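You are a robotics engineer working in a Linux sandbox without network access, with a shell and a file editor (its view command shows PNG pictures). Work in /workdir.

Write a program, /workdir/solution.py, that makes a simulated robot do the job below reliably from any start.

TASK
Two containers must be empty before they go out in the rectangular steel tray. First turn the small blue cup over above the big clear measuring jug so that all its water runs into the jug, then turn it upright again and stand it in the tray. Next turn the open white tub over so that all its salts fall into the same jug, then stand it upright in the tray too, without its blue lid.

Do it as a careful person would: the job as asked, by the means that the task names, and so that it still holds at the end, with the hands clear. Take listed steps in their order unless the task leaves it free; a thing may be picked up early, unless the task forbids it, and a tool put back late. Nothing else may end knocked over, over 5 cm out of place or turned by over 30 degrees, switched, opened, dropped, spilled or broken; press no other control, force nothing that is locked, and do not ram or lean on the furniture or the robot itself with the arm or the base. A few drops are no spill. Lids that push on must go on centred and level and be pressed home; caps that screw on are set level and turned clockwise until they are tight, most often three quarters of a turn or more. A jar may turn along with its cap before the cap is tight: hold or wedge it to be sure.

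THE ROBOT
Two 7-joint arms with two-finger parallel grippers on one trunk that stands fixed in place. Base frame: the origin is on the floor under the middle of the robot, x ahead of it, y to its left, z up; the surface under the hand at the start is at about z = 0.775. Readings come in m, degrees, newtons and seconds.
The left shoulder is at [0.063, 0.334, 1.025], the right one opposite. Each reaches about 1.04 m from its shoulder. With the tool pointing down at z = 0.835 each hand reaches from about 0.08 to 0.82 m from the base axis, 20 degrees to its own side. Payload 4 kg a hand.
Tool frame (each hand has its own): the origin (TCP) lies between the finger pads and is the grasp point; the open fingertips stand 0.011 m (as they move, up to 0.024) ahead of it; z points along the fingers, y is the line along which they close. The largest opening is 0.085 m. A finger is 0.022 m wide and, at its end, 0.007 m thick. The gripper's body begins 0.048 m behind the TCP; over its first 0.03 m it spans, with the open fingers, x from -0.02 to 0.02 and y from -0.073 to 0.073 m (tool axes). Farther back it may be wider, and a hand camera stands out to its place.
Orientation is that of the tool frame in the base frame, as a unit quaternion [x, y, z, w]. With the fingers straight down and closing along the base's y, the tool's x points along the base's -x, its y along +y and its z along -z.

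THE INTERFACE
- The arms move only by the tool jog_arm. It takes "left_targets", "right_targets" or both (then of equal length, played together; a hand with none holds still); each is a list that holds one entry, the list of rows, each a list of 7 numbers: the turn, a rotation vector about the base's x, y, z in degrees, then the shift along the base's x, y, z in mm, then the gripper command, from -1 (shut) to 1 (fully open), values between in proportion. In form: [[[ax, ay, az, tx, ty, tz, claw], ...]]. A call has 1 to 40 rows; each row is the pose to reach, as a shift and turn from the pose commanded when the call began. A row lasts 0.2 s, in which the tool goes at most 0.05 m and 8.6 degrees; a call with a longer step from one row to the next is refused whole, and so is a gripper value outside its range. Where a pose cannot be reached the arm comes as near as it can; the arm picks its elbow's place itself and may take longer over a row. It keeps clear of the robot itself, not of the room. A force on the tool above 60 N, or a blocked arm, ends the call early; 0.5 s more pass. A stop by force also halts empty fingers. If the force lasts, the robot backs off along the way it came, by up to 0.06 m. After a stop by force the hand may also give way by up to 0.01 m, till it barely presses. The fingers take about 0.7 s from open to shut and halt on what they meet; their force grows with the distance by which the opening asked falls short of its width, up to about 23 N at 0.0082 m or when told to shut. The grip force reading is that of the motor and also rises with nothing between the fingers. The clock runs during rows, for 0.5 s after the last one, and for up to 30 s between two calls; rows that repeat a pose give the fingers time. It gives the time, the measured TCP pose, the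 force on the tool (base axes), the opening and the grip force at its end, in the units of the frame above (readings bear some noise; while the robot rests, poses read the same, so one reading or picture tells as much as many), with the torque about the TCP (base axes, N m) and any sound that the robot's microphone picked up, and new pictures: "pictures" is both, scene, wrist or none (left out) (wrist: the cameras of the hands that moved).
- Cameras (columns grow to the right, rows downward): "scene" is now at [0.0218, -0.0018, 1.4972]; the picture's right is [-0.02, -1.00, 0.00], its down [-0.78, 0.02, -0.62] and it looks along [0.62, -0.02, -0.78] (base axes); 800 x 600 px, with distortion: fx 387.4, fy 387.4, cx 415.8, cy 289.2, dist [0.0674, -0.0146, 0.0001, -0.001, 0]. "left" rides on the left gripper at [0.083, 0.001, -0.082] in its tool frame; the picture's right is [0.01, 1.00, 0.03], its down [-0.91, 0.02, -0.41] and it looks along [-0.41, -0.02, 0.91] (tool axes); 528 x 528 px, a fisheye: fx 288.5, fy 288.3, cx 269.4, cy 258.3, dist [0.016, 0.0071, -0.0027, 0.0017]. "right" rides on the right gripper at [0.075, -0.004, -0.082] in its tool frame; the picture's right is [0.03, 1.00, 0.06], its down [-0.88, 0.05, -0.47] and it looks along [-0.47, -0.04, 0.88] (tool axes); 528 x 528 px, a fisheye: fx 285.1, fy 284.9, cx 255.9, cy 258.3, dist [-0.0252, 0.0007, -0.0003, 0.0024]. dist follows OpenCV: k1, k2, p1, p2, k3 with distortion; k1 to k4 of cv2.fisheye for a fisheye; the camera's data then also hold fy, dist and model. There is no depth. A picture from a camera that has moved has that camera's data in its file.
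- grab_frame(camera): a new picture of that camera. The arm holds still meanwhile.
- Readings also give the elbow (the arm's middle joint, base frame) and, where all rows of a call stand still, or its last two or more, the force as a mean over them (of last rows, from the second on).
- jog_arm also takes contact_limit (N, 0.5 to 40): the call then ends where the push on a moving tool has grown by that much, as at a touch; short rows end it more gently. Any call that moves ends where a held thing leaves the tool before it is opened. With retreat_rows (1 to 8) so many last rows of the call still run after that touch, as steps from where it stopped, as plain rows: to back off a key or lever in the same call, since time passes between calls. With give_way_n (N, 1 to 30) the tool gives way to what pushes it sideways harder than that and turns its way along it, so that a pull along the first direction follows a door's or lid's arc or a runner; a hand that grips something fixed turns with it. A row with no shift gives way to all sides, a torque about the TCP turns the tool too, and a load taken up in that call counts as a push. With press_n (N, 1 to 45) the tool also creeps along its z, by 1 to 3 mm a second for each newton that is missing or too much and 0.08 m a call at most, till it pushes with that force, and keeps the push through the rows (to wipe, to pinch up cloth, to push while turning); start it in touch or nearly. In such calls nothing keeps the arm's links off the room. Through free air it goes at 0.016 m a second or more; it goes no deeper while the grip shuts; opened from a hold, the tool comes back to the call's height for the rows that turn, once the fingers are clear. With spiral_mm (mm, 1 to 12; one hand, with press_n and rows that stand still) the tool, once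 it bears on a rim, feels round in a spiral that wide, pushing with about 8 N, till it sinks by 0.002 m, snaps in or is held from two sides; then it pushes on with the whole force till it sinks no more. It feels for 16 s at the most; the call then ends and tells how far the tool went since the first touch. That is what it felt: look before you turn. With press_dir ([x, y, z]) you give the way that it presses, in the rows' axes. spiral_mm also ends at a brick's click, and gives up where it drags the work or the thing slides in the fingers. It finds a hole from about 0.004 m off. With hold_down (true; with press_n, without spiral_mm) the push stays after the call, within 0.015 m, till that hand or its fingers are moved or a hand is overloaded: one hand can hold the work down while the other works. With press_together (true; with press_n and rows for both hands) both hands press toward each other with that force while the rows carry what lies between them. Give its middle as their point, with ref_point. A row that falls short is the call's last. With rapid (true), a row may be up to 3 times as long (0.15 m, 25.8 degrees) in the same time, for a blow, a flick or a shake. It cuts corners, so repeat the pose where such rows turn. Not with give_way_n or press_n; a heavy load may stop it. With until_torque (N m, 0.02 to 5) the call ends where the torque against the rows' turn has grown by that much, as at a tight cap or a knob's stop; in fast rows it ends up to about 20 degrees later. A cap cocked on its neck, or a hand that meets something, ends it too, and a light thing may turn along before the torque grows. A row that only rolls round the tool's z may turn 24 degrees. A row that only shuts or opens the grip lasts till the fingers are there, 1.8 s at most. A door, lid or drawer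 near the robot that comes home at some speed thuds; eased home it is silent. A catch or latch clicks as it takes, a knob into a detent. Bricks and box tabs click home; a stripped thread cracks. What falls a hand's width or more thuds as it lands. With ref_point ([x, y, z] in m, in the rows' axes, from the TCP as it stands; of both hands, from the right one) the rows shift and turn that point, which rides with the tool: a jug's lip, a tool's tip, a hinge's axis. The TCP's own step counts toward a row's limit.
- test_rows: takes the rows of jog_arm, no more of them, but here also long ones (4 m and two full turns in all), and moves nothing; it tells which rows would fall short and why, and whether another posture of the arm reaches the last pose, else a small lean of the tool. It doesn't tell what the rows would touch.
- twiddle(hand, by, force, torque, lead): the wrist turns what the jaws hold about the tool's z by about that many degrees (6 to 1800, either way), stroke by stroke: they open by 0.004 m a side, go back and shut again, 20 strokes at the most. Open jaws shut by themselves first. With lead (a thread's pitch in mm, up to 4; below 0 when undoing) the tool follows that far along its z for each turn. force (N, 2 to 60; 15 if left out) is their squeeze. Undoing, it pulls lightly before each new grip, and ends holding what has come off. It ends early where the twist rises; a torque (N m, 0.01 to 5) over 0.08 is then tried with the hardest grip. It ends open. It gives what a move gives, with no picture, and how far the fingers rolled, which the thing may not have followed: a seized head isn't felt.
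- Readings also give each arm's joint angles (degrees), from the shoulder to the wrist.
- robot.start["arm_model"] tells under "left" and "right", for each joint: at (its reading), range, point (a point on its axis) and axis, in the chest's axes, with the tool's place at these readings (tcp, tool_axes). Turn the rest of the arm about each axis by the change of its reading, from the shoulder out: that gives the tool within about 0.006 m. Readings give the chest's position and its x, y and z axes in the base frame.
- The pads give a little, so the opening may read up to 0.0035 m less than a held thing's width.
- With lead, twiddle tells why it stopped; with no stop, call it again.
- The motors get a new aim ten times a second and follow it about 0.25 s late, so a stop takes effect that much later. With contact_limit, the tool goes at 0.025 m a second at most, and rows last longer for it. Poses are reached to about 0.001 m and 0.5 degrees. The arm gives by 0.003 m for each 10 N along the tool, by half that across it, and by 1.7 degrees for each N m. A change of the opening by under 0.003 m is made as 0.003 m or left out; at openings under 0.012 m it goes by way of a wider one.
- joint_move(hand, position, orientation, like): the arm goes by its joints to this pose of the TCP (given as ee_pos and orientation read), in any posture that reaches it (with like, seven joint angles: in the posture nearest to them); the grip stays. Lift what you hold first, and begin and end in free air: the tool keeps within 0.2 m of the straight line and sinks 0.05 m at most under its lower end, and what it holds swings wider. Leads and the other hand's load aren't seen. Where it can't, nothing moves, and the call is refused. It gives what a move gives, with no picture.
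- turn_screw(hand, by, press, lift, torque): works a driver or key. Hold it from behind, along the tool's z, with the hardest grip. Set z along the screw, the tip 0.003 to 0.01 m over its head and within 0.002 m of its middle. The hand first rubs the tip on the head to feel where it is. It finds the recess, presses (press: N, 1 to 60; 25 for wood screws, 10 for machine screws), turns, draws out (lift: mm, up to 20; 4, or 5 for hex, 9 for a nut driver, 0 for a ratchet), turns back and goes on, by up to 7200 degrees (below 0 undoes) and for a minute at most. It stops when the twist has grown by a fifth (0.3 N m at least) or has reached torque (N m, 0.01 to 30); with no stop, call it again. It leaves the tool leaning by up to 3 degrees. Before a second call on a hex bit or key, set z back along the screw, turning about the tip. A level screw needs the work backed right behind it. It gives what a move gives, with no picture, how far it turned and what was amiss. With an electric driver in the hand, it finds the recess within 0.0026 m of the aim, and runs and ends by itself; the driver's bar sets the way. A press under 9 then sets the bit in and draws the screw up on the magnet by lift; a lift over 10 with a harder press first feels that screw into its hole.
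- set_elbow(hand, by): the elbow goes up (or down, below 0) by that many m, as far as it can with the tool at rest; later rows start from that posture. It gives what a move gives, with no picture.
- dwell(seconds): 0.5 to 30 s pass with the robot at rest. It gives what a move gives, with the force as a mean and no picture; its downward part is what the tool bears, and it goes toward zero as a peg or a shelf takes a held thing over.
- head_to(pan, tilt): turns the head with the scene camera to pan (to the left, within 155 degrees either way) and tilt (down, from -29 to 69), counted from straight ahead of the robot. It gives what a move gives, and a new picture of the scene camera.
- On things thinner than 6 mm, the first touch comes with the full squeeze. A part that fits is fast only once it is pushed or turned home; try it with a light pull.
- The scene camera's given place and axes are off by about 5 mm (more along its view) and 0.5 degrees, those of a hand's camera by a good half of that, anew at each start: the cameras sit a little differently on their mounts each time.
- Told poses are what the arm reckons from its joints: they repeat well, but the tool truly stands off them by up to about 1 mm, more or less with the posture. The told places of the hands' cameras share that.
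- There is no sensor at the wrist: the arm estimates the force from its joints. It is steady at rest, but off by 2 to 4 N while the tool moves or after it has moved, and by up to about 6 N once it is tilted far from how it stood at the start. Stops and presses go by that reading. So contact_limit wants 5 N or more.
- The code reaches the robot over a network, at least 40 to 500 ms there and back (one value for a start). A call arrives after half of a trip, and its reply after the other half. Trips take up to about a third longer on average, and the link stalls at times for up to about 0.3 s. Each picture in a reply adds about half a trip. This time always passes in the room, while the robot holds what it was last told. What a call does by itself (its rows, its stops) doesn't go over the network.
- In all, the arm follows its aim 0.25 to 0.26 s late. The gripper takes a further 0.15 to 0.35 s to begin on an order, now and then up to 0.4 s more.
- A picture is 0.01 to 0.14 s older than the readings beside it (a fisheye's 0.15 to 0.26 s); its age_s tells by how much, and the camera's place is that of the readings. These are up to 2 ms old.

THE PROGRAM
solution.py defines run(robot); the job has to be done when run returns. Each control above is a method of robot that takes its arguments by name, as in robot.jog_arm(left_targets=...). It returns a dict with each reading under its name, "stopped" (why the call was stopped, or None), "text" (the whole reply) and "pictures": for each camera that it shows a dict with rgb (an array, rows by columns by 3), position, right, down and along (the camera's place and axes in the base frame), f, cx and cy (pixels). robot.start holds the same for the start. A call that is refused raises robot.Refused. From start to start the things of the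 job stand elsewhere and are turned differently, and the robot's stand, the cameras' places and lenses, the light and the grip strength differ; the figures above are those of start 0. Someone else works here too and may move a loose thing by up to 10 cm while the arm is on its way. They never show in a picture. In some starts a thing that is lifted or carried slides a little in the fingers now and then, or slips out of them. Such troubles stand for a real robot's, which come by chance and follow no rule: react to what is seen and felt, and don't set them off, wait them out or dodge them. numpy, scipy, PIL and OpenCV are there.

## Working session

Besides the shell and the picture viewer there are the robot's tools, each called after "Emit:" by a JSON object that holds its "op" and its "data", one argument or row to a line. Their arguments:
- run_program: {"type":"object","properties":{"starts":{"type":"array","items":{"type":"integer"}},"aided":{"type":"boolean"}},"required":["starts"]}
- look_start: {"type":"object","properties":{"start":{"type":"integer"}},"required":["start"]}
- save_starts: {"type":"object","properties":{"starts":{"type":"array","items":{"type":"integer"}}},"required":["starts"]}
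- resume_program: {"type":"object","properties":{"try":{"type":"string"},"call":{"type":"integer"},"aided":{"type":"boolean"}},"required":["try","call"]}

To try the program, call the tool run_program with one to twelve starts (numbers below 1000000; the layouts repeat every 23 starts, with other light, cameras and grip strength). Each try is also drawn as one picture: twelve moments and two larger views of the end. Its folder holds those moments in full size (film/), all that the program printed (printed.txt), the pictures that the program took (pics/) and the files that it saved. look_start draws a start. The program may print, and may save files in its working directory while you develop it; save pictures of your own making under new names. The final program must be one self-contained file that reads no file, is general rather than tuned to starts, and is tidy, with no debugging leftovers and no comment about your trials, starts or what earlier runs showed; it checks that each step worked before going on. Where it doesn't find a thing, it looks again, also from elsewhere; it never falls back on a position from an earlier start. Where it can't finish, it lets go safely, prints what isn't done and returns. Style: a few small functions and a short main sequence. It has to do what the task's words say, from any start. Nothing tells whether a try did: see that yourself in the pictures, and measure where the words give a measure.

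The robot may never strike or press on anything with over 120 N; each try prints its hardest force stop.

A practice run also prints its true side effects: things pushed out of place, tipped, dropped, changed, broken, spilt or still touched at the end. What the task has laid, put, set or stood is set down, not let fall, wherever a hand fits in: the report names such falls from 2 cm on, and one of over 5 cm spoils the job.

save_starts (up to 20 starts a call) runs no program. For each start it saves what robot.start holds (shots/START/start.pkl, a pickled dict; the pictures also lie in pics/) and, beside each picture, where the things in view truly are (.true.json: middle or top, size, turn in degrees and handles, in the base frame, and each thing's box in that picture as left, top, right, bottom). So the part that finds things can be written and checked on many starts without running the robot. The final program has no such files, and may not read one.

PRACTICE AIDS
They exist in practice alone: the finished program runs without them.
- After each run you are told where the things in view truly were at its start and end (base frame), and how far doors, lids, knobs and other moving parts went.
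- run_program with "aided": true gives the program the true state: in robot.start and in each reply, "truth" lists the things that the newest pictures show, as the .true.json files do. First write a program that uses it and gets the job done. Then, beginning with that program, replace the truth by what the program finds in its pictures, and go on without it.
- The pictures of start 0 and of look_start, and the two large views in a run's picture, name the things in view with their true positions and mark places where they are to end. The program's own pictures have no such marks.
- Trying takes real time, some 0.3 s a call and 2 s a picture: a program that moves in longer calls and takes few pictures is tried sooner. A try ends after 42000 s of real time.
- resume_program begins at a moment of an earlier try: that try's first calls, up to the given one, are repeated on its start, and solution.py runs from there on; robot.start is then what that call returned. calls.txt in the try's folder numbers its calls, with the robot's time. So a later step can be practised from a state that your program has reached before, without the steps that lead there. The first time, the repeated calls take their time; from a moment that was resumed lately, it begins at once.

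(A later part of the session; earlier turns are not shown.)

Emit:
{"op": "run_program", "data": {
  "starts": [24,26,27,28,29,30,33,34,36,37,38,42],
  "aided": true
}}

```text
start 24: the program ran to its end; ended at 45 s after 27 calls; force stops 0; side effects: none; picture: runs/010_start24/film.png
truly, at the start (base frame, m): blue dosing cup middle [0.47, -0.283, 0.804], turned -19.0 degrees; measuring jug middle [0.563, 0.016, 0.859], turned -102.0 degrees; dressing tray top [0.279, 0.217, 0.785], turned -90.0 degrees; salts tub middle [0.244, -0.331, 0.812], turned -21.0 degrees; Sunday lid middle [0.496, 0.201, 0.807], turned to -0.0 degrees (shut 0.0, open 125.0); dressing tray middle [0.279, 0.217, 0.803], turned -90.0 degrees; Saturday lid middle [0.521, 0.19, 0.807], turned to -0.0 degrees (shut 0.0, open 125.0); Friday lid middle [0.546, 0.179, 0.807], turned to -0.0 degrees (shut 0.0, open 125.0); Thursday lid middle [0.572, 0.168, 0.807], turned to -0.0 degrees (shut 0.0, open 125.0); Wednesday lid middle [0.597, 0.157, 0.807], turned to -0.0 degrees (shut 0.0, open 125.0)
truly, at the end (base frame, m): blue dosing cup middle [0.47, -0.283, 0.804], turned -19.0 degrees; measuring jug middle [0.563, 0.016, 0.859], turned -102.0 degrees; dressing tray top [0.279, 0.217, 0.785], turned -90.0 degrees; salts tub middle [0.244, -0.331, 0.812], turned -21.0 degrees
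truly, parts that move: Sunday lid turns from 0 (shut) to 125 (open) degrees: -0 at the start, -0 to -0 on the way, -0 at the end; Saturday lid turns from 0 (shut) to 125 (open) degrees: -0 at the start, -0 to -0 on the way, -0 at the end; Friday lid turns from 0 (shut) to 125 (open) degrees: -0 at the start, -0 to -0 on the way, -0 at the end; Thursday lid turns from 0 (shut) to 125 (open) degrees: -0 at the start, -0 to -0 on the way, -0 at the end; Wednesday lid turns from 0 (shut) to 125 (open) degrees: -0 at the start, -0 to -0 on the way, -0 at the end; Monday lid turns from 0 (shut) to 125 (open) degrees: -0 at the start, -0 to -0 on the way, -0 at the end; Tuesday lid turns from 0 (shut) to 125 (open) degrees: -0 at the start, -0 to -0 on the way, -0 at the end; tweezer arm turns from 0 (shut) to 2 (open) degrees: -0 at the start, -0 to -0 on the way, -0 at the end

start 26: the program ran to its end; ended at 54 s after 27 calls; force stops 0; side effects: none; picture: runs/010_start26/film.png
truly, at the start (base frame, m): blue dosing cup middle [0.56, -0.185, 0.805], turned -175.0 degrees; measuring jug middle [0.351, -0.04, 0.859], turned -59.0 degrees; dressing tray top [0.364, 0.352, 0.786], turned 150.0 degrees; salts tub middle [0.297, -0.363, 0.812], turned 55.0 degrees
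truly, at the end (base frame, m): blue dosing cup middle [0.56, -0.185, 0.805], turned -175.0 degrees; measuring jug middle [0.351, -0.04, 0.859], turned -59.0 degrees; dressing tray top [0.364, 0.352, 0.786], turned 150.0 degrees; salts tub middle [0.297, -0.363, 0.812], turned 55.0 degrees
truly, parts that move: Sunday lid turns from 0 (shut) to 125 (open) degrees: -0 at the start, -0 to -0 on the way, -0 at the end; Tuesday lid turns from 0 (shut) to 125 (open) degrees: -0 at the start, -0 to -0 on the way, -0 at the end; Wednesday lid turns from 0 (shut) to 125 (open) degrees: -0 at the start, -0 to -0 on the way, -0 at the end; Monday lid turns from 0 (shut) to 125 (open) degrees: -0 at the start, -0 to -0 on the way, -0 at the end; Thursday lid turns from 0 (shut) to 125 (open) degrees: -0 at the start, -0 to -0 on the way, -0 at the end; Friday lid turns from 0 (shut) to 125 (open) degrees: -0 at the start, -0 to -0 on the way, -0 at the end; Saturday lid turns from 0 (shut) to 125 (open) degrees: -0 at the start, -0 to -0 on the way, -0 at the end; tweezer arm turns from 0 (shut) to 2 (open) degrees: -0 at the start, -0 to -0 on the way, -0 at the end

start 27: the program ran to its end; ended at 45 s after 27 calls; force stops 0; side effects: none; picture: runs/010_start27/film.png
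truly, at the start (base frame, m): blue dosing cup middle [0.302, -0.302, 0.785], turned -87.0 degrees; measuring jug middle [0.391, 0.099, 0.839], turned 168.0 degrees; dressing tray top [0.394, 0.32, 0.767], turned 106.0 degrees; salts tub middle [0.438, -0.108, 0.793], turned -134.0 degrees
truly, at the end (base frame, m): blue dosing cup middle [0.302, -0.302, 0.785], turned -87.0 degrees; measuring jug middle [0.391, 0.099, 0.839], turned 168.0 degrees; dressing tray top [0.394, 0.32, 0.767], turned 106.0 degrees; salts tub middle [0.438, -0.108, 0.793], turned -134.0 degrees
truly, parts that move: Sunday lid turns from 0 (shut) to 125 (open) degrees: -0 at the start, -0 to -0 on the way, -0 at the end; Saturday lid turns from 0 (shut) to 125 (open) degrees: -0 at the start, -0 to -0 on the way, -0 at the end; Friday lid turns from 0 (shut) to 125 (open) degrees: -0 at the start, -0 to -0 on the way, -0 at the end; Thursday lid turns from 0 (shut) to 125 (open) degrees: -0 at the start, -0 to -0 on the way, -0 at the end; Wednesday lid turns from 0 (shut) to 125 (open) degrees: -0 at the start, -0 to -0 on the way, -0 at the end; Tuesday lid turns from 0 (shut) to 125 (open) degrees: -0 at the start, -0 to -0 on the way, -0 at the end; Monday lid turns from 0 (shut) to 125 (open) degrees: -0 at the start, -0 to -0 on the way, -0 at the end; tweezer arm turns from 0 (shut) to 2 (open) degrees: -0 at the start, -0 to -0 on the way, -0 at the end

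start 28: the program ran to its end; ended at 46 s after 27 calls; force stops 0; side effects: none; picture: runs/010_start28/film.png
truly, at the start (base frame, m): blue dosing cup middle [0.277, -0.02, 0.808], turned 8.0 degrees; measuring jug middle [0.536, 0.046, 0.863], turned 155.0 degrees; dressing tray top [0.309, 0.434, 0.789], turned -62.0 degrees; salts tub middle [0.279, -0.193, 0.816], turned 60.0 degrees; dressing tray middle [0.309, 0.434, 0.807], turned -62.0 degrees; Sunday lid middle [0.473, 0.218, 0.812], turned to -0.0 degrees (shut 0.0, open 125.0); Saturday lid middle [0.5, 0.223, 0.812], turned to -0.0 degrees (shut 0.0, open 125.0); steel gallipot middle [0.52, 0.329, 0.805], turned 170.0 degrees; Friday lid middle [0.527, 0.229, 0.812], turned to -0.0 degrees (shut 0.0, open 125.0); Thursday lid middle [0.555, 0.235, 0.812], turned to -0.0 degrees (shut 0.0, open 125.0)
truly, at the end (base frame, m): measuring jug middle [0.536, 0.046, 0.863], turned 155.0 degrees; dressing tray top [0.309, 0.434, 0.789], turned -62.0 degrees; salts tub middle [0.279, -0.193, 0.816], turned 60.0 degrees
truly, parts that move: Sunday lid turns from 0 (shut) to 125 (open) degrees: -0 at the start, -0 to -0 on the way, -0 at the end; Saturday lid turns from 0 (shut) to 125 (open) degrees: -0 at the start, -0 to -0 on the way, -0 at the end; Friday lid turns from 0 (shut) to 125 (open) degrees: -0 at the start, -0 to -0 on the way, -0 at the end; Thursday lid turns from 0 (shut) to 125 (open) degrees: -0 at the start, -0 to -0 on the way, -0 at the end; Wednesday lid turns from 0 (shut) to 125 (open) degrees: -0 at the start, -0 to -0 on the way, -0 at the end; Tuesday lid turns from 0 (shut) to 125 (open) degrees: -0 at the start, -0 to -0 on the way,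 -0 at the end; Monday lid turns from 0 (shut) to 125 (open) degrees: -0 at the start, -0 to -0 on the way, -0 at the end; tweezer arm turns from 0 (shut) to 2 (open) degrees: -0 at the start, -0 to -0 on the way, -0 at the end

start 29: the program ran to its end; ended at 42 s after 27 calls; force stops 0; side effects: none; picture: runs/010_start29/film.png
truly, at the start (base frame, m): blue dosing cup middle [0.751, -0.144, 0.728], turned 29.0 degrees; measuring jug middle [0.843, 0.032, 0.777], turned 180.0 degrees; dressing tray top [0.678, 0.365, 0.711], turned 89.0 degrees; salts tub middle [0.587, -0.352, 0.734], turned -41.0 degrees
truly, at the end (base frame, m): blue dosing cup middle [0.751, -0.144, 0.728], turned 29.0 degrees; measuring jug middle [0.843, 0.032, 0.777], turned 180.0 degrees; dressing tray top [0.678, 0.365, 0.711], turned 89.0 degrees; salts tub middle [0.587, -0.352, 0.734], turned -41.0 degrees

start 30: the program ran to its end; ended at 45 s after 27 calls; force stops 0; side effects: none; picture: runs/010_start30/film.png
truly, at the start (base frame, m): blue dosing cup middle [0.262, -0.313, 0.813], turned -24.0 degrees; measuring jug middle [0.473, 0.023, 0.868], turned -36.0 degrees; dressing tray top [0.285, 0.456, 0.794], turned 6.0 degrees; salts tub middle [0.267, -0.064, 0.82], turned -147.0 degrees; steel gallipot middle [0.491, 0.293, 0.81], turned -144.0 degrees; dressing tray middle [0.285, 0.456, 0.812], turned 6.0 degrees; Sunday lid middle [0.476, 0.165, 0.816], turned to -0.0 degrees (shut 0.0, open 125.0); Saturday lid middle [0.502, 0.173, 0.816], turned to -0.0 degrees (shut 0.0, open 125.0); Friday lid middle [0.529, 0.181, 0.816], turned to -0.0 degrees (shut 0.0, open 125.0)
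truly, at the end (base frame, m): blue dosing cup middle [0.262, -0.313, 0.813], turned -24.0 degrees; measuring jug middle [0.473, 0.023, 0.868], turned -36.0 degrees; dressing tray top [0.285, 0.456, 0.794], turned 6.0 degrees; salts tub middle [0.267, -0.064, 0.82], turned -147.0 degrees
truly, parts that move: Sunday lid turns from 0 (shut) to 125 (open) degrees: -0 at the start, -0 to -0 on the way, -0 at the end; Saturday lid turns from 0 (shut) to 125 (open) degrees: -0 at the start, -0 to -0 on the way, -0 at the end; Friday lid turns from 0 (shut) to 125 (open) degrees: -0 at the start, -0 to -0 on the way, -0 at the end; Thursday lid turns from 0 (shut) to 125 (open) degrees: -0 at the start, -0 to -0 on the way, -0 at the end; Wednesday lid turns from 0 (shut) to 125 (open) degrees: -0 at the start, -0 to -0 on the way, -0 at the end; Tuesday lid turns from 0 (shut) to 125 (open) degrees: -0 at the start, -0 to -0 on the way, -0 at the end; Monday lid turns from 0 (shut) to 125 (open) degrees: -0 at the start, -0 to -0 on the way, -0 at the end; tweezer arm turns from 0 (shut) to 2 (open) degrees: -0 at the start, -0 to -0 on the way, -0 at the end

start 33: the program ran to its end; ended at 56 s after 27 calls; force stops 0; side effects: none; picture: runs/010_start33/film.png
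truly, at the start (base frame, m): blue dosing cup middle [0.762, -0.333, 0.721], turned 113.0 degrees; measuring jug middle [0.688, 0.091, 0.77], turned 7.0 degrees; dressing tray top [0.602, 0.352, 0.703], turned 96.0 degrees; salts tub middle [0.714, -0.152, 0.727], turned -72.0 degrees
truly, at the end (base frame, m): blue dosing cup middle [0.762, -0.333, 0.721], turned 113.0 degrees; measuring jug middle [0.688, 0.091, 0.77], turned 7.0 degrees; dressing tray top [0.602, 0.352, 0.703], turned 96.0 degrees; salts tub middle [0.714, -0.152, 0.727], turned -72.0 degrees

start 34: the program ran to its end; ended at 48 s after 27 calls; force stops 0; side effects: none; picture: runs/010_start34/film.png
truly, at the start (base frame, m): blue dosing cup middle [0.733, -0.348, 0.727], turned -136.0 degrees; measuring jug middle [0.899, -0.053, 0.777], turned 48.0 degrees; dressing tray top [0.605, 0.31, 0.71], turned 113.0 degrees; salts tub middle [0.634, -0.109, 0.734], turned 49.0 degrees
truly, at the end (base frame, m): blue dosing cup middle [0.733, -0.348, 0.727], turned -136.0 degrees; measuring jug middle [0.899, -0.053, 0.777], turned 48.0 degrees; dressing tray top [0.605, 0.31, 0.71], turned 113.0 degrees; salts tub middle [0.634, -0.109, 0.734], turned 49.0 degrees
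truly, parts that move: Sunday lid turns from 0 (shut) to 125 (open) degrees: -0 at the start, -0 to -0 on the way, -0 at the end

start 36: the program ran to its end; ended at 45 s after 27 calls; force stops 0; side effects: none; picture: runs/010_start36/film.png
truly, at the start (base frame, m): blue dosing cup middle [0.349, -0.298, 0.768], turned 173.0 degrees; measuring jug middle [0.463, -0.25, 0.821], turned 87.0 degrees; dressing tray top [0.411, 0.292, 0.75], turned -152.0 degrees; salts tub middle [0.261, -0.24, 0.776], turned 106.0 degrees; dressing tray middle [0.411, 0.292, 0.767], turned -152.0 degrees; Sunday lid middle [0.576, 0.114, 0.772], turned to -0.0 degrees (shut 0.0, open 125.0); Saturday lid middle [0.602, 0.109, 0.772], turned to -0.0 degrees (shut 0.0, open 125.0)
truly, at the end (base frame, m): blue dosing cup middle [0.349, -0.298, 0.768], turned 173.0 degrees; measuring jug middle [0.463, -0.25, 0.821], turned 87.0 degrees; dressing tray top [0.411, 0.292, 0.75], turned -152.0 degrees; salts tub middle [0.261, -0.24, 0.776], turned 106.0 degrees
truly, parts that move: Sunday lid turns from 0 (shut) to 125 (open) degrees: -0 at the start, -0 to -0 on the way, -0 at the end; Saturday lid turns from 0 (shut) to 125 (open) degrees: -0 at the start, -0 to -0 on the way, -0 at the end; Friday lid turns from 0 (shut) to 125 (open) degrees: -0 at the start, -0 to -0 on the way, -0 at the end; Thursday lid turns from 0 (shut) to 125 (open) degrees: -0 at the start, -0 to -0 on the way, -0 at the end; Wednesday lid turns from 0 (shut) to 125 (open) degrees: -0 at the start, -0 to -0 on the way, -0 at the end; Tuesday lid turns from 0 (shut) to 125 (open) degrees: -0 at the start, -0 to -0 on the way, -0 at the end; Monday lid turns from 0 (shut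) to 125 (open) degrees: -0 at the start, -0 to -0 on the way, -0 at the end; tweezer arm turns from 0 (shut) to 2 (open) degrees: -0 at the start, -0 to -0 on the way, -0 at the end

start 37: the program ran to its end; ended at 45 s after 27 calls; force stops 0; side effects: none; picture: runs/010_start37/film.png
truly, at the start (base frame, m): blue dosing cup middle [0.684, -0.287, 0.709], turned -25.0 degrees; measuring jug middle [0.69, -0.077, 0.756], turned -18.0 degrees; dressing tray top [0.77, 0.3, 0.692], turned -98.0 degrees; salts tub middle [0.589, -0.287, 0.715], turned -83.0 degrees
truly, at the end (base frame, m): blue dosing cup middle [0.684, -0.287, 0.709], turned -25.0 degrees; measuring jug middle [0.69, -0.077, 0.756], turned -18.0 degrees; dressing tray top [0.77, 0.3, 0.692], turned -98.0 degrees; salts tub middle [0.589, -0.287, 0.715], turned -83.0 degrees

start 38: the program ran to its end; ended at 45 s after 27 calls; force stops 0; side effects: none; picture: runs/010_start38/film.png
truly, at the start (base frame, m): blue dosing cup middle [0.469, -0.35, 0.793], turned -142.0 degrees; measuring jug middle [0.566, -0.001, 0.847], turned -72.0 degrees; dressing tray top [0.62, 0.379, 0.774], turned -75.0 degrees; salts tub middle [0.737, -0.222, 0.8], turned -172.0 degrees
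truly, at the end (base frame, m): blue dosing cup middle [0.469, -0.35, 0.793], turned -142.0 degrees; measuring jug middle [0.566, -0.001, 0.847], turned -72.0 degrees; dressing tray top [0.62, 0.379, 0.774], turned -75.0 degrees; salts tub middle [0.737, -0.222, 0.8], turned -172.0 degrees
truly, parts that move: Sunday lid turns from 0 (shut) to 125 (open) degrees: -0 at the start, -0 to -0 on the way, -0 at the end; Saturday lid turns from 0 (shut) to 125 (open) degrees: -0 at the start, -0 to -0 on the way, -0 at the end; Friday lid turns from 0 (shut) to 125 (open) degrees: -0 at the start, -0 to -0 on the way, -0 at the end

start 42: the program ran to its end; ended at 45 s after 27 calls; force stops 0; side effects: none; picture: runs/010_start42/film.png
truly, at the start (base frame, m): blue dosing cup middle [0.557, -0.335, 0.744], turned -169.0 degrees; measuring jug middle [0.821, -0.005, 0.795], turned 83.0 degrees; dressing tray top [0.522, 0.32, 0.726], turned 47.0 degrees; salts tub middle [0.508, -0.265, 0.751], turned -80.0 degrees
truly, at the end (base frame, m): blue dosing cup middle [0.557, -0.335, 0.744], turned -169.0 degrees; measuring jug middle [0.821, -0.005, 0.795], turned 83.0 degrees; dressing tray top [0.522, 0.32, 0.726], turned 47.0 degrees; salts tub middle [0.508, -0.265, 0.751], turned -80.0 degrees
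truly, parts that move: Sunday lid turns from 0 (shut) to 125 (open) degrees: -0 at the start, -0 to -0 on the way, -0 at the end; Saturday lid turns from 0 (shut) to 125 (open) degrees: -0 at the start, -0 to -0 on the way, -0 at the end; Friday lid turns from 0 (shut) to 125 (open) degrees: -0 at the start, -0 to -0 on the way, -0 at the end; Thursday lid turns from 0 (shut) to 125 (open) degrees: -0 at the start, -0 to -0 on the way, -0 at the end; Wednesday lid turns from 0 (shut) to 125 (open) degrees: -0 at the start, -0 to -0 on the way, -0 at the end; Tuesday lid turns from 0 (shut) to 125 (open) degrees: -0 at the start, -0 to -0 on the way, -0 at the end; Monday lid turns from 0 (shut) to 125 (open) degrees: -0 at the start, -0 to -0 on the way, -0 at the end
```

```bash
cd /workdir && ls && cat main.py
```

```text
E.pkl
base.py
cam.py
data.py
drops.py
exp2.py
exp3.py
exp4.py
main.py
mont.py
pics
runs
shots
solution.py
start0
t1.py
t2.py
t3.py
t4.py
truth.py
v
vis.py
"""Empty the blue cup, then the salts tub, into the jug and stand both in the steel tray.

A thing is known by its rim, as the array (x, y, z, scale, yaw), and is found by matching
the rim's outline to the edges in several pictures. Poses are 4 x 4 matrices in the base
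frame; lengths are in metres and angles in degrees.
"""
from itertools import product

import cv2
import numpy as np
from scipy.optimize import minimize
from scipy.spatial.transform import Rotation

# At scale 1: the rim's half length, half width and corner radius, and its height.
SHAPE = {
    "cup": (0.0228, 0.0228, 0.0228, 0.045),
    "tub": (0.035, 0.035, 0.035, 0.0595),
    "jug": (0.0625, 0.0625, 0.0625, 0.153),
    "tray": (0.1035, 0.056, 0.022, 0.041),
}
TABLE_HEIGHT = 0.775  # at scale 1; it gives the first guess of the workplace's scale
TRAY_FLOOR = 0.004
# How each container is held: outer radius, how far ahead of the TCP its axis crosses the
# fingers, how far under the rim that is, the squeeze, and its place along the tray.
HOLD = {
    "cup": dict(radius=0.0228, ahead=0.014, depth=0.018, squeeze=0.0075, slot=0.052),
    "tub": dict(radius=0.037, ahead=0.003, depth=0.016, squeeze=0.014, slot=-0.035),
}
SIDE = {"left": 1, "right": -1}
UPPER_ARM, FOREARM, WRIST = 0.421, 0.314, 0.31
OPEN = 0.085
PITCH = 45  # of the fingers below level while a container is upright
OVER = 155  # how far a container is turned over
UP = np.array([0.0, 0.0, 1.0])


class Trouble(Exception):
    """A step did not work."""


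# ---------------------------------------------------------------- geometry

def turn(axis, degrees):
    return Rotation.from_euler(axis, degrees, degrees=True).as_matrix()


def pose(position, rotation):
    return np.vstack([np.column_stack([rotation, position]), [0, 0, 0, 1]])


def aim(yaw, pitch=PITCH, roll=0):
    """Tool axes with the fingers heading for yaw, pitch below level, the camera on top."""
    return turn("ZYZ", [yaw, 90 + pitch, 180 + roll])


def carried(frame, points):
    return points @ frame[:3, :3].T + frame[:3, 3]


def at_height(frame, z):
    return pose([*frame[:2, 3], z], frame[:3, :3])


def change(a, b):
    """Turn (degrees) and shift from pose a to pose b."""
    spin = Rotation.from_matrix(b[:3, :3] @ a[:3, :3].T)
    return spin.as_rotvec(degrees=True), b[:3, 3] - a[:3, 3]


def glide(poses, step=0.04, degrees=8.4):
    """The way through these poses in short steps, without the first pose."""
    way = []
    for a, b in zip(poses, poses[1:]):
        spin, shift = change(a, b)
        n = 1 + int(max(np.linalg.norm(shift) / step, np.linalg.norm(spin) / degrees))
        for t in np.arange(1, n + 1) / n:
            turned = Rotation.from_rotvec(t * spin, degrees=True).as_matrix()
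            way.append(pose(a[:3, 3] + t * shift, turned @ a[:3, :3]))
    return way


def shoulder(hand):
    return np.array([0.063, 0.334 * SIDE[hand], 1.025])


def hand_balls(opening):
    """Balls (x, y, z, radius) that cover fingers, cameras and wrist, in the tool frame."""
    f = opening / 2
    half = np.array([
        (0, f + 0.002, 0.008, 0.012), (0, f + 0.005, -0.012, 0.012),
        (0, f + 0.017, -0.03, 0.016), (0, 0.055, -0.055, 0.019), (0, 0.055, -0.075, 0.019),
        (0, 0.02, -0.06, 0.021), (-0.036, 0.012, -0.1, 0.021), (0.083, 0, -0.1, 0.022),
        (0.055, 0.03, -0.157, 0.022), (0, 0, -0.115, 0.04), (0, 0, -0.16, 0.042),
        (0, 0, -0.21, 0.042), (0, 0, -0.26, 0.045), (0, 0, -WRIST, 0.05)])
    return np.vstack([half, half * [1, -1, 1, 1]])


def outline(kind, scale, yaw, n=120):
    """Evenly spaced points of a rim about its middle, as complex numbers."""
    a, b, r, _ = np.multiply(SHAPE[kind], scale)
    t = (np.arange(401) + 0.5) * np.pi / 200
    p = r * np.exp(1j * t) + (a - r) * np.sign(np.cos(t)) + 1j * (b - r) * np.sign(np.sin(t))
    run = np.append(0, np.cumsum(abs(np.diff(p))))
    return np.interp(np.arange(n) * run[-1] / n, run, p) * np.exp(1j * np.radians(yaw))


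def rim(kind, thing):
    p = outline(kind, *thing[3:])
    return thing[:3] + np.column_stack([p.real, p.imag, 0 * p.real])


# ------------------------------------------------------------------ vision

def project(view, points):
    offset = points - view["position"]
    x, y, z = (offset @ view[axis] for axis in ("right", "down", "along"))
    k = view["dist"]
    if view["model"] == "fisheye":
        r = np.hypot(x, y) + 1e-12
        angle = np.arctan2(r, z)
        gain = angle * np.polyval([*k[::-1], 1], angle ** 2) / r
        u, v = gain * x, gain * y
    else:
        x, y = x / np.maximum(z, 0.01), y / np.maximum(z, 0.01)
        r2 = np.minimum(x * x + y * y, 3)
        gain = np.polyval([k[4], k[1], k[0], 1], r2) + 2 * (k[2] * y + k[3] * x)
        u, v = gain * x + k[3] * r2, gain * y + k[2] * r2
    return np.stack([view["f"] * u + view["cx"], view["fy"] * v + view["cy"]], -1)


def sample(image, pixels):
    return cv2.remap(image, pixels.astype(np.float32), None, cv2.INTER_LINEAR)


def slopes(image, blur):
    image = cv2.GaussianBlur(image.astype(np.float32), (0, 0), blur)
    return np.dstack([cv2.Sobel(image, -1, 1, 0), cv2.Sobel(image, -1, 0, 1)])


def unhidden(view, balls):
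    """1 for the pixels that none of the balls covers, else 0."""
    clear = np.ones(view["rgb"].shape[:2], np.float32)
    for ball in balls:
        offset = ball[:3] - view["position"]
        distance = np.linalg.norm(offset)
        facing = offset @ view["along"] / distance
        if facing > 0.4 and distance > 0.04:
            size = view["f"] * ball[3] / distance / (1 if view["model"] == "fisheye" else facing)
            cv2.circle(clear, project(view, ball[:3]).astype(int).tolist(), int(size + 3), 0, -1)
    return clear


def with_edges(view, balls):
    """Add edge maps of brightness and of blueness: two slopes up to 1, and visibility."""
    log = np.log(view["rgb"] + 0.25 * np.median(view["rgb"]) + 1)
    clear = unhidden(view, balls)
    for name, slope in (("grey", slopes(log.mean(2), 0.8)),
                        ("blue", slopes(log[..., 0] - log[..., 2], 1.2))):
        power = (slope ** 2).sum(2)
        local = np.sqrt(cv2.dilate(power, np.ones((5, 5))) + 3 * np.median(power) + 1e-9)
        view[name] = np.dstack([slope / local[..., None], clear])
    return view


def edges_at(view, kind, points):
    """Pixels, edges and weights (near and unhidden counts most) of a grid of points."""
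    pixels = project(view, points)
    edge = sample(view["blue" if kind == "cup" else "grey"], pixels)
    return pixels, edge[..., :2], edge[..., 2] / ((points - view["position"]) ** 2).sum(-1)


def level_grid(middle, half, step):
    x, y = np.mgrid[-half:half:step, -half:half:step]
    return np.dstack([x, y, 0 * x]) + middle


def plan_view(views, kind, grid):
    """Edges on a level grid, as complex numbers whose angle is twice the edge's."""
    total, weights = 0, 1
    for view in views:
        pixels, edge, weight = edges_at(view, kind, grid)
        a, b = ((edge * d).sum(2) for d in np.gradient(pixels, axis=(0, 1)))
        total = total + weight * (edge ** 2).sum(2) * (a + 1j * b) ** 2 / (a * a + b * b + 1e-9)
        weights = weights + weight
    return total / weights


def table_height(views):
    """The level on which the edges of all pictures agree best."""
    def agreement(z):
        return (abs(plan_view(views, None, level_grid([0.65, 0, z], 0.5, 0.005))) ** 3).sum()
    z = max(np.arange(0.62, 0.9, 0.008), key=agreement)
    return max(z + np.arange(-0.006, 0.007, 0.002), key=agreement)


def rim_match(views, kind, thing):
    """For each point of a rim, how well an edge runs along it, best if darker inside."""
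    total, weights, points = 0, 1, rim(kind, thing)[None]
    for view in views:
        (pixels,), (edge,), (weight,) = edges_at(view, kind, points)
        tangent = (np.roll(pixels, 1, 0) - np.roll(pixels, -1, 0)) @ [1, 1j]
        edge = (edge @ [1, 1j]) * abs(tangent) / (tangent + 1e-9)
        total = total + weight * (np.where(edge.imag < 0, 1, 0.4) * edge.imag ** 2 - edge.real ** 2)
        weights = weights + weight
    return total / weights


def fit(views, kind, thing, deep=False):
    """Settle a rim on the edges nearby (deep: in height too); gives quality and rim."""
    steps = np.diag([0.002, 0.002, 0.003 * deep, 0, 2 * (kind == "tray")])
    steps = steps[steps.any(1)]
    simplex = np.vstack([np.zeros(len(steps)), np.eye(len(steps))])
    best = minimize(lambda u: -rim_match(views, kind, thing + u @ steps).mean(), simplex[0],
                    method="Nelder-Mead",
                    options=dict(initial_simplex=simplex, xatol=0.05, fatol=0.002))
    thing = thing + best.x @ steps
    arcs = rim_match(views, kind, thing).reshape(12, -1).mean(1)
    return np.sqrt(arcs.clip(0)).mean() ** 2, thing


def search(views, kind, guess, half, yaws):
    """The best rim like the guess within that distance of it; gives quality and rim."""
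    step = half / 256
    grid = level_grid(guess[:3], half, step)
    spectrum = np.fft.fft2(plan_view(views, kind, grid))
    yaws = guess[4] + (np.arange(-yaws, yaws, 3) if kind == "tray" else np.zeros(1))
    scores = []
    for yaw in yaws:
        p = outline(kind, guess[3], yaw, 400) / step
        across = -(np.roll(p, 1) - np.roll(p, -1)) ** 2
        kernel = np.zeros_like(spectrum)
        np.add.at(kernel, tuple(np.rint([p.real, p.imag]).astype(int)), across / abs(across))
        score = np.fft.ifft2(spectrum * np.fft.fft2(kernel).conj()).real
        scores.append(cv2.GaussianBlur(score.astype(np.float32), (0, 0), 0.002 / step))
    best, which, fits = np.max(scores, 0), np.argmax(scores, 0), []
    for _ in range(5):
        peak = np.unravel_index(best.argmax(), best.shape)
        fits.append(fit(views, kind, np.array([*grid[peak], guess[3], yaws[which[peak]]])))
        best[np.linalg.norm(grid - grid[peak], axis=2) < 0.02] = -np.inf
    return max(fits, key=lambda found: found[0])


def mount_error(views, tool):
    """How far a hand camera sits from its told place (tool axes), by where it shows the
    edges of the open fingers and the palm. The last view was taken at that tool pose."""
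    greys = [cv2.GaussianBlur(view["rgb"].mean(2), (0, 0), 1.1) for view in views]
    slope = slopes(np.max([grey / np.percentile(grey, 90) for grey in greys], 0), 0.5)
    pad = [(-10.1, 41.9, -19.5), (-12.7, 43.3, 12.5), (7, 43, 12.5), (7, 50, 12.5)]
    lines = [*zip(pad, pad[1:]), ((-1.9, 11, -42.4), (-1.9, 19, -42.4))]
    error = np.zeros(3)
    for step in (0.001, 0.0002):
        errors, score = error + step * np.mgrid[-11:12, -11:12, -11:12].reshape(3, -1).T, 0
        for side, (a, b) in product((1, -1), lines):
            line = np.linspace(a, b, 10)[1:-1] * [1, side, 1] / 1000
            pixels = project(views[-1], carried(tool, line - errors[:, None]))
            u, v = pixels[0, -1] - pixels[0, 0]
            score = score + side * (sample(slope, pixels) @ [v, -u]).mean(1) / np.hypot(u, v)
        error = errors[score.argmax()]
    return error


# --------------------------------------------------------------- the robot

class Cell:
    """The robot, its last readings and what it knows of the table."""

    def __init__(self, robot):
        self.robot, self.now = robot, robot.start
        self.asked = {hand: OPEN for hand in SIDE}
        self.mount = {hand: np.zeros(3) for hand in SIDE}
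        self.things = {}

    def tool(self, hand):
        axes = Rotation.from_quat(self.now[hand + "_orientation"]).as_matrix()
        return pose(self.now[hand + "_ee_pos"], axes)

    def rows(self, hand, way):
        changes = [change(self.tool(hand), goal) for goal in way]
        claw = float(np.clip(2 * self.asked[hand] / OPEN - 1, -1, 1))
        return {hand + "_targets": [[np.r_[spin, 1000 * shift, claw].tolist()
                                     for spin, shift in changes]]}

    def move(self, hand, goals, step=0.04):
        way = glide([self.tool(hand), *goals], step)
        for first in range(0, len(way), 40):
            self.now = self.robot.jog_arm(**self.rows(hand, way[first:first + 40]))

    def park(self, hand):
        facing = Rotation.from_matrix(aim(-40 * SIDE[hand], 55)).as_quat().tolist()
        self.now = self.robot.joint_move(hand=hand, position=[0.42, 0.33 * SIDE[hand], 1.2],
                                         orientation=facing, like=[0, 0, 0, 90, 0, 45, 0])
```

```bash
cd /workdir && cat base.py && cat exp4.py && cat data.py && cat mont.py && cat cam.py
```

```text
import numpy as np, cv2, pickle
from scipy.spatial.transform import Rotation as Rot

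def pose(p, R):
    T=np.eye(4); T[:3,:3]=R; T[:3,3]=p; return T
def turn(axis,deg):
    return Rot.from_rotvec(np.array(axis,float)*np.radians(deg)).as_matrix()
def aim(yaw,pitch,roll=0):
    "tool z points to heading yaw, pitch below level; camera on top"
    return turn([0,0,1],yaw)@turn([0,1,0],pitch)@np.array([[0,0,1],[0,-1,0],[1,0,0.]])@turn([0,0,1],roll)
class Bot:
    def __init__(s,robot):
        s.r=robot; s.last=robot.start; s.claw={'left':1,'right':1}; s.log=[]
    def tcp(s,h):
        return pose(s.last[h+'_ee_pos'],Rot.from_quat(s.last[h+'_orientation']).as_matrix())
    def move(s,h,goals,step=0.04,deg=8,claw=None,**kw):
        if claw is not None: s.claw[h]=claw
        path=[]; a=s.tcp(h)
        for b in goals:
            rv=Rot.from_matrix(b[:3,:3]@a[:3,:3].T).as_rotvec(); d=b[:3,3]-a[:3,3]
            n=max(1,int(np.ceil(max(np.linalg.norm(d)/step,np.degrees(np.linalg.norm(rv))/deg))))
            path+=[pose(a[:3,3]+d*t,Rot.from_rotvec(rv*t).as_matrix()@a[:3,:3]) for t in np.arange(1,n+1)/n]
            a=b
        for i in range(0,len(path),40):
            a=s.tcp(h)
            rows=[[*np.degrees(Rot.from_matrix(b[:3,:3]@a[:3,:3].T).as_rotvec()),*(1000*(b[:3,3]-a[:3,3])),s.claw[h]] for b in path[i:i+40]]
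            s.last=s.r.jog_arm(**{h+'_targets':[np.array(rows).tolist()]},**kw)
            if s.last['stopped']: print('STOP',s.last['stopped']); break
        e=np.linalg.norm(s.tcp(h)[:3,3]-goals[-1][:3,3])
        print(h,'t=%.1f'%s.last['clock'],'err %.4f'%e,s.last[h+'_joint angles'],s.last[h+'_opening'],s.last[h+'_grip_force'],s.last[h+'_contact_force'])
        return s.last
    def pic(s,c):
        r=s.r.grab_frame(camera=c); return r
def box(x,y,z,n=3):
    return np.stack(np.meshgrid(np.linspace(*x,n),np.linspace(*y,n),np.linspace(*z,n)),-1).reshape(-1,3)
HAND=np.vstack([box((-.011,.011),(-.055,.055),(-.03,.02)),box((-.02,.02),(-.073,.073),(-.1,-.03)),box((-.055,.038),(-.038,.038),(-.14,-.09)),
   box((.06,.105),(-.018,.018),(-.125,-.082)),box((0,.075),(-.047,.047),(-.18,-.15)),box((-.04,.04),(-.045,.045),(-.35,-.18),4)])
def pour_path(yaw,phi,side,mouth,r,H,up,beta=45,top=150):
    ph=np.radians(phi); a=np.array([np.cos(ph),0,-np.sin(ph)]); h=np.array([np.sin(ph),0,np.cos(ph)]); y=np.array([0,1.,0])
    d=np.cos(np.radians(beta))*h+side*np.sin(np.radians(beta))*y
    lip=up*a+r*d; pts=np.vstack([HAND,lip,lip-H*a]); out=[]
    for th in np.radians(np.arange(0,top+1,5)):
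        g=np.sin(th)*d-np.cos(th)*a
        R=aim(yaw,np.degrees(np.arcsin(g[2])),np.degrees(np.arctan2(g[1],-g[0])))
        assert np.allclose(R@g,[0,0,-1])
        flow=R@(np.cos(th)*d+np.sin(th)*a)
        rel=(pts-lip)@R.T-0.012*flow
        near=np.hypot(rel[:,0],rel[:,1])<0.13
        out.append(pose(mouth-R@lip-0.012*flow+[0,0,0.015-rel[near,2].min()],R))
    return out
def hand_pts(w):
    f=w/2
    return np.vstack([box((-.011,.011),(-f-.008,f+.008),(-.025,.024-.013*(w/.085)**3)),box((-.014,.014),(-f-.03,f+.03),(-.05,-.028)),box((-.02,.02),(-.066,.066),(-.1,-.06)),box((-.055,.038),(-.038,.038),(-.14,-.09)),
   box((.06,.105),(-.018,.018),(-.125,-.082)),box((0,.075),(-.047,.047),(-.18,-.15)),box((-.04,.04),(-.045,.045),(-.35,-.18),4)])
def pour_path(yaw,phi,side,mouth,r,H,up,beta=45,top=150,back=0.01,gap=0.012):
    ph=np.radians(phi); a=np.array([np.cos(ph),0,-np.sin(ph)]); h=np.array([np.sin(ph),0,np.cos(ph)]); y=np.array([0,1.,0])
    d=np.cos(np.radians(beta))*h+side*np.sin(np.radians(beta))*y
    lip=up*a+r*d; pts=np.vstack([hand_pts(2*r),lip,lip-H*a]); out=[]
    for th in np.radians(np.arange(0,top+1,2.5)):
        g=np.sin(th)*d-np.cos(th)*a
        R=aim(yaw,np.degrees(np.arcsin(g[2])),np.degrees(np.arctan2(g[1],-g[0])))
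        flow=R@(np.cos(th)*d+np.sin(th)*a)
        rel=(pts-lip)@R.T-back*flow
        near=np.hypot(rel[:,0],rel[:,1])<0.13
        out.append(pose(mouth-R@lip-back*flow+[0,0,gap-rel[near,2].min()],R))
    return out
import pickle
def run(robot):
    c=Cell(robot)
    T={t['name']:t for t in robot.start['truth'][::-1]}
    robot.head_to(pan=0,tilt=55)
    c.park('left'); c.park('right')
    log=['']
    def pic(cam,tag):
        r=robot.grab_frame(camera=cam)
        for t in r['truth'][::-1]:
            if t['name']!='dressing tray' or 'top' in t: T[t['name']]=t
        log.append((tag,cam,r['pictures'][cam],{k:v for k,v in c.now.items() if k not in('pictures','truth','text')},dict(T)))
    for cam in ('scene','left','right'): pic(cam,'park')
    for h,sg in (('right',-1),('left',1)):
        home=c.tool(h)
        for x,y,yw,p in ((.33,.34,25,85),(.34,.14,45,85),(.58,.13,25,70),(.62,.32,10,70)):
            G=pose([x,sg*y,1.1],aim(-sg*yw,p)); c.move(h,[G,G]); pic(h,'near')
            e=np.linalg.norm(change(G,c.tool(h))[1])
            if e>.005: print(h,x,y,e)
        c.move(h,[home])
    pickle.dump(log,open('log.pkl','wb'))
    robot.head_to(pan=0,tilt=-20)
    for h,sg in (('right',-1),('left',1)): c.move(h,[pose([.6,sg*.25,1.55],aim(0,-35))])
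import pickle,glob,numpy as np,re
from base import turn
def logs(pat='runs/00[89]_start*/log.pkl'):
    fs=sorted(glob.glob(pat),key=lambda f:int(re.search(r'start(\d+)',f).group(1)))
    for f in fs: yield int(re.search(r'start(\d+)',f).group(1)),pickle.load(open(f,'rb'))
def true(T):
    "name -> x,y,rim z,scale,yaw"
    J=T['measuring jug']; s=(J['size'][0]+J['size'][2]+T['dressing tray']['size'][0])/(.183+.153+.182); z0=J['foot_top_z'][0]
    m=np.array(J['centre'])-0.016*s*turn([0,0,1],J['yaw'])[:,0]
    o={'jug':[m[0],m[1],J['foot_top_z'][1],s,J['yaw']]}
    for k,n in (('cup','blue dosing cup'),('tub','salts tub')): o[k]=[*T[n]['centre'][:2],T[n]['foot_top_z'][1],s,0]
    t=T['dressing tray']; o['tray']=[*t['top'][:2],z0+.042*s,s,t['yaw']]
    return {k:np.array(v) for k,v in o.items()},z0,s
import cv2,numpy as np,sys
def montage(ims,cols,out,labels=None):
    h=max(i.shape[0] for i in ims); w=max(i.shape[1] for i in ims)
    rows=(len(ims)+cols-1)//cols
    M=np.zeros((rows*h,cols*w,3),np.uint8)
    for k,i in enumerate(ims):
        if i.ndim==2: i=cv2.cvtColor(i,cv2.COLOR_GRAY2BGR)
        i=i.copy()
        if labels is not None: cv2.putText(i,str(labels[k]),(4,16),cv2.FONT_HERSHEY_SIMPLEX,0.5,(0,255,255),1)
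        M[k//cols*h:k//cols*h+i.shape[0],k%cols*w:k%cols*w+i.shape[1]]=i
    cv2.imwrite(out,M)
import json,cv2,numpy as np
def load(f):
    d=json.load(open(f.replace('.png','.json')))
    d={k:(np.array(v) if isinstance(v,list) else v) for k,v in d.items()}
    d['rgb']=cv2.imread(f)[...,::-1].copy(); return d
def project(v,P):
    P=np.asarray(P,float)-v['position']
    x,y,z=P@v['right'],P@v['down'],P@v['along']
    k=v['dist']
    if v['model']=='fisheye':
        r=np.hypot(x,y)+1e-12; t=np.arctan2(r,z); t2=t*t
        g=t*(1+t2*(k[0]+t2*(k[1]+t2*(k[2]+t2*k[3]))))/r
        a,b=x*g,y*g
    else:
        x,y=x/z,y/z; r2=x*x+y*y; g=1+r2*(k[0]+r2*(k[1]+r2*k[4]))
        a=x*g+2*k[2]*x*y+k[3]*(r2+2*x*x); b=y*g+k[2]*(r2+2*y*y)+2*k[3]*x*y
    return np.stack([v['f']*a+v['cx'],v['fy']*b+v['cy']],-1)
```

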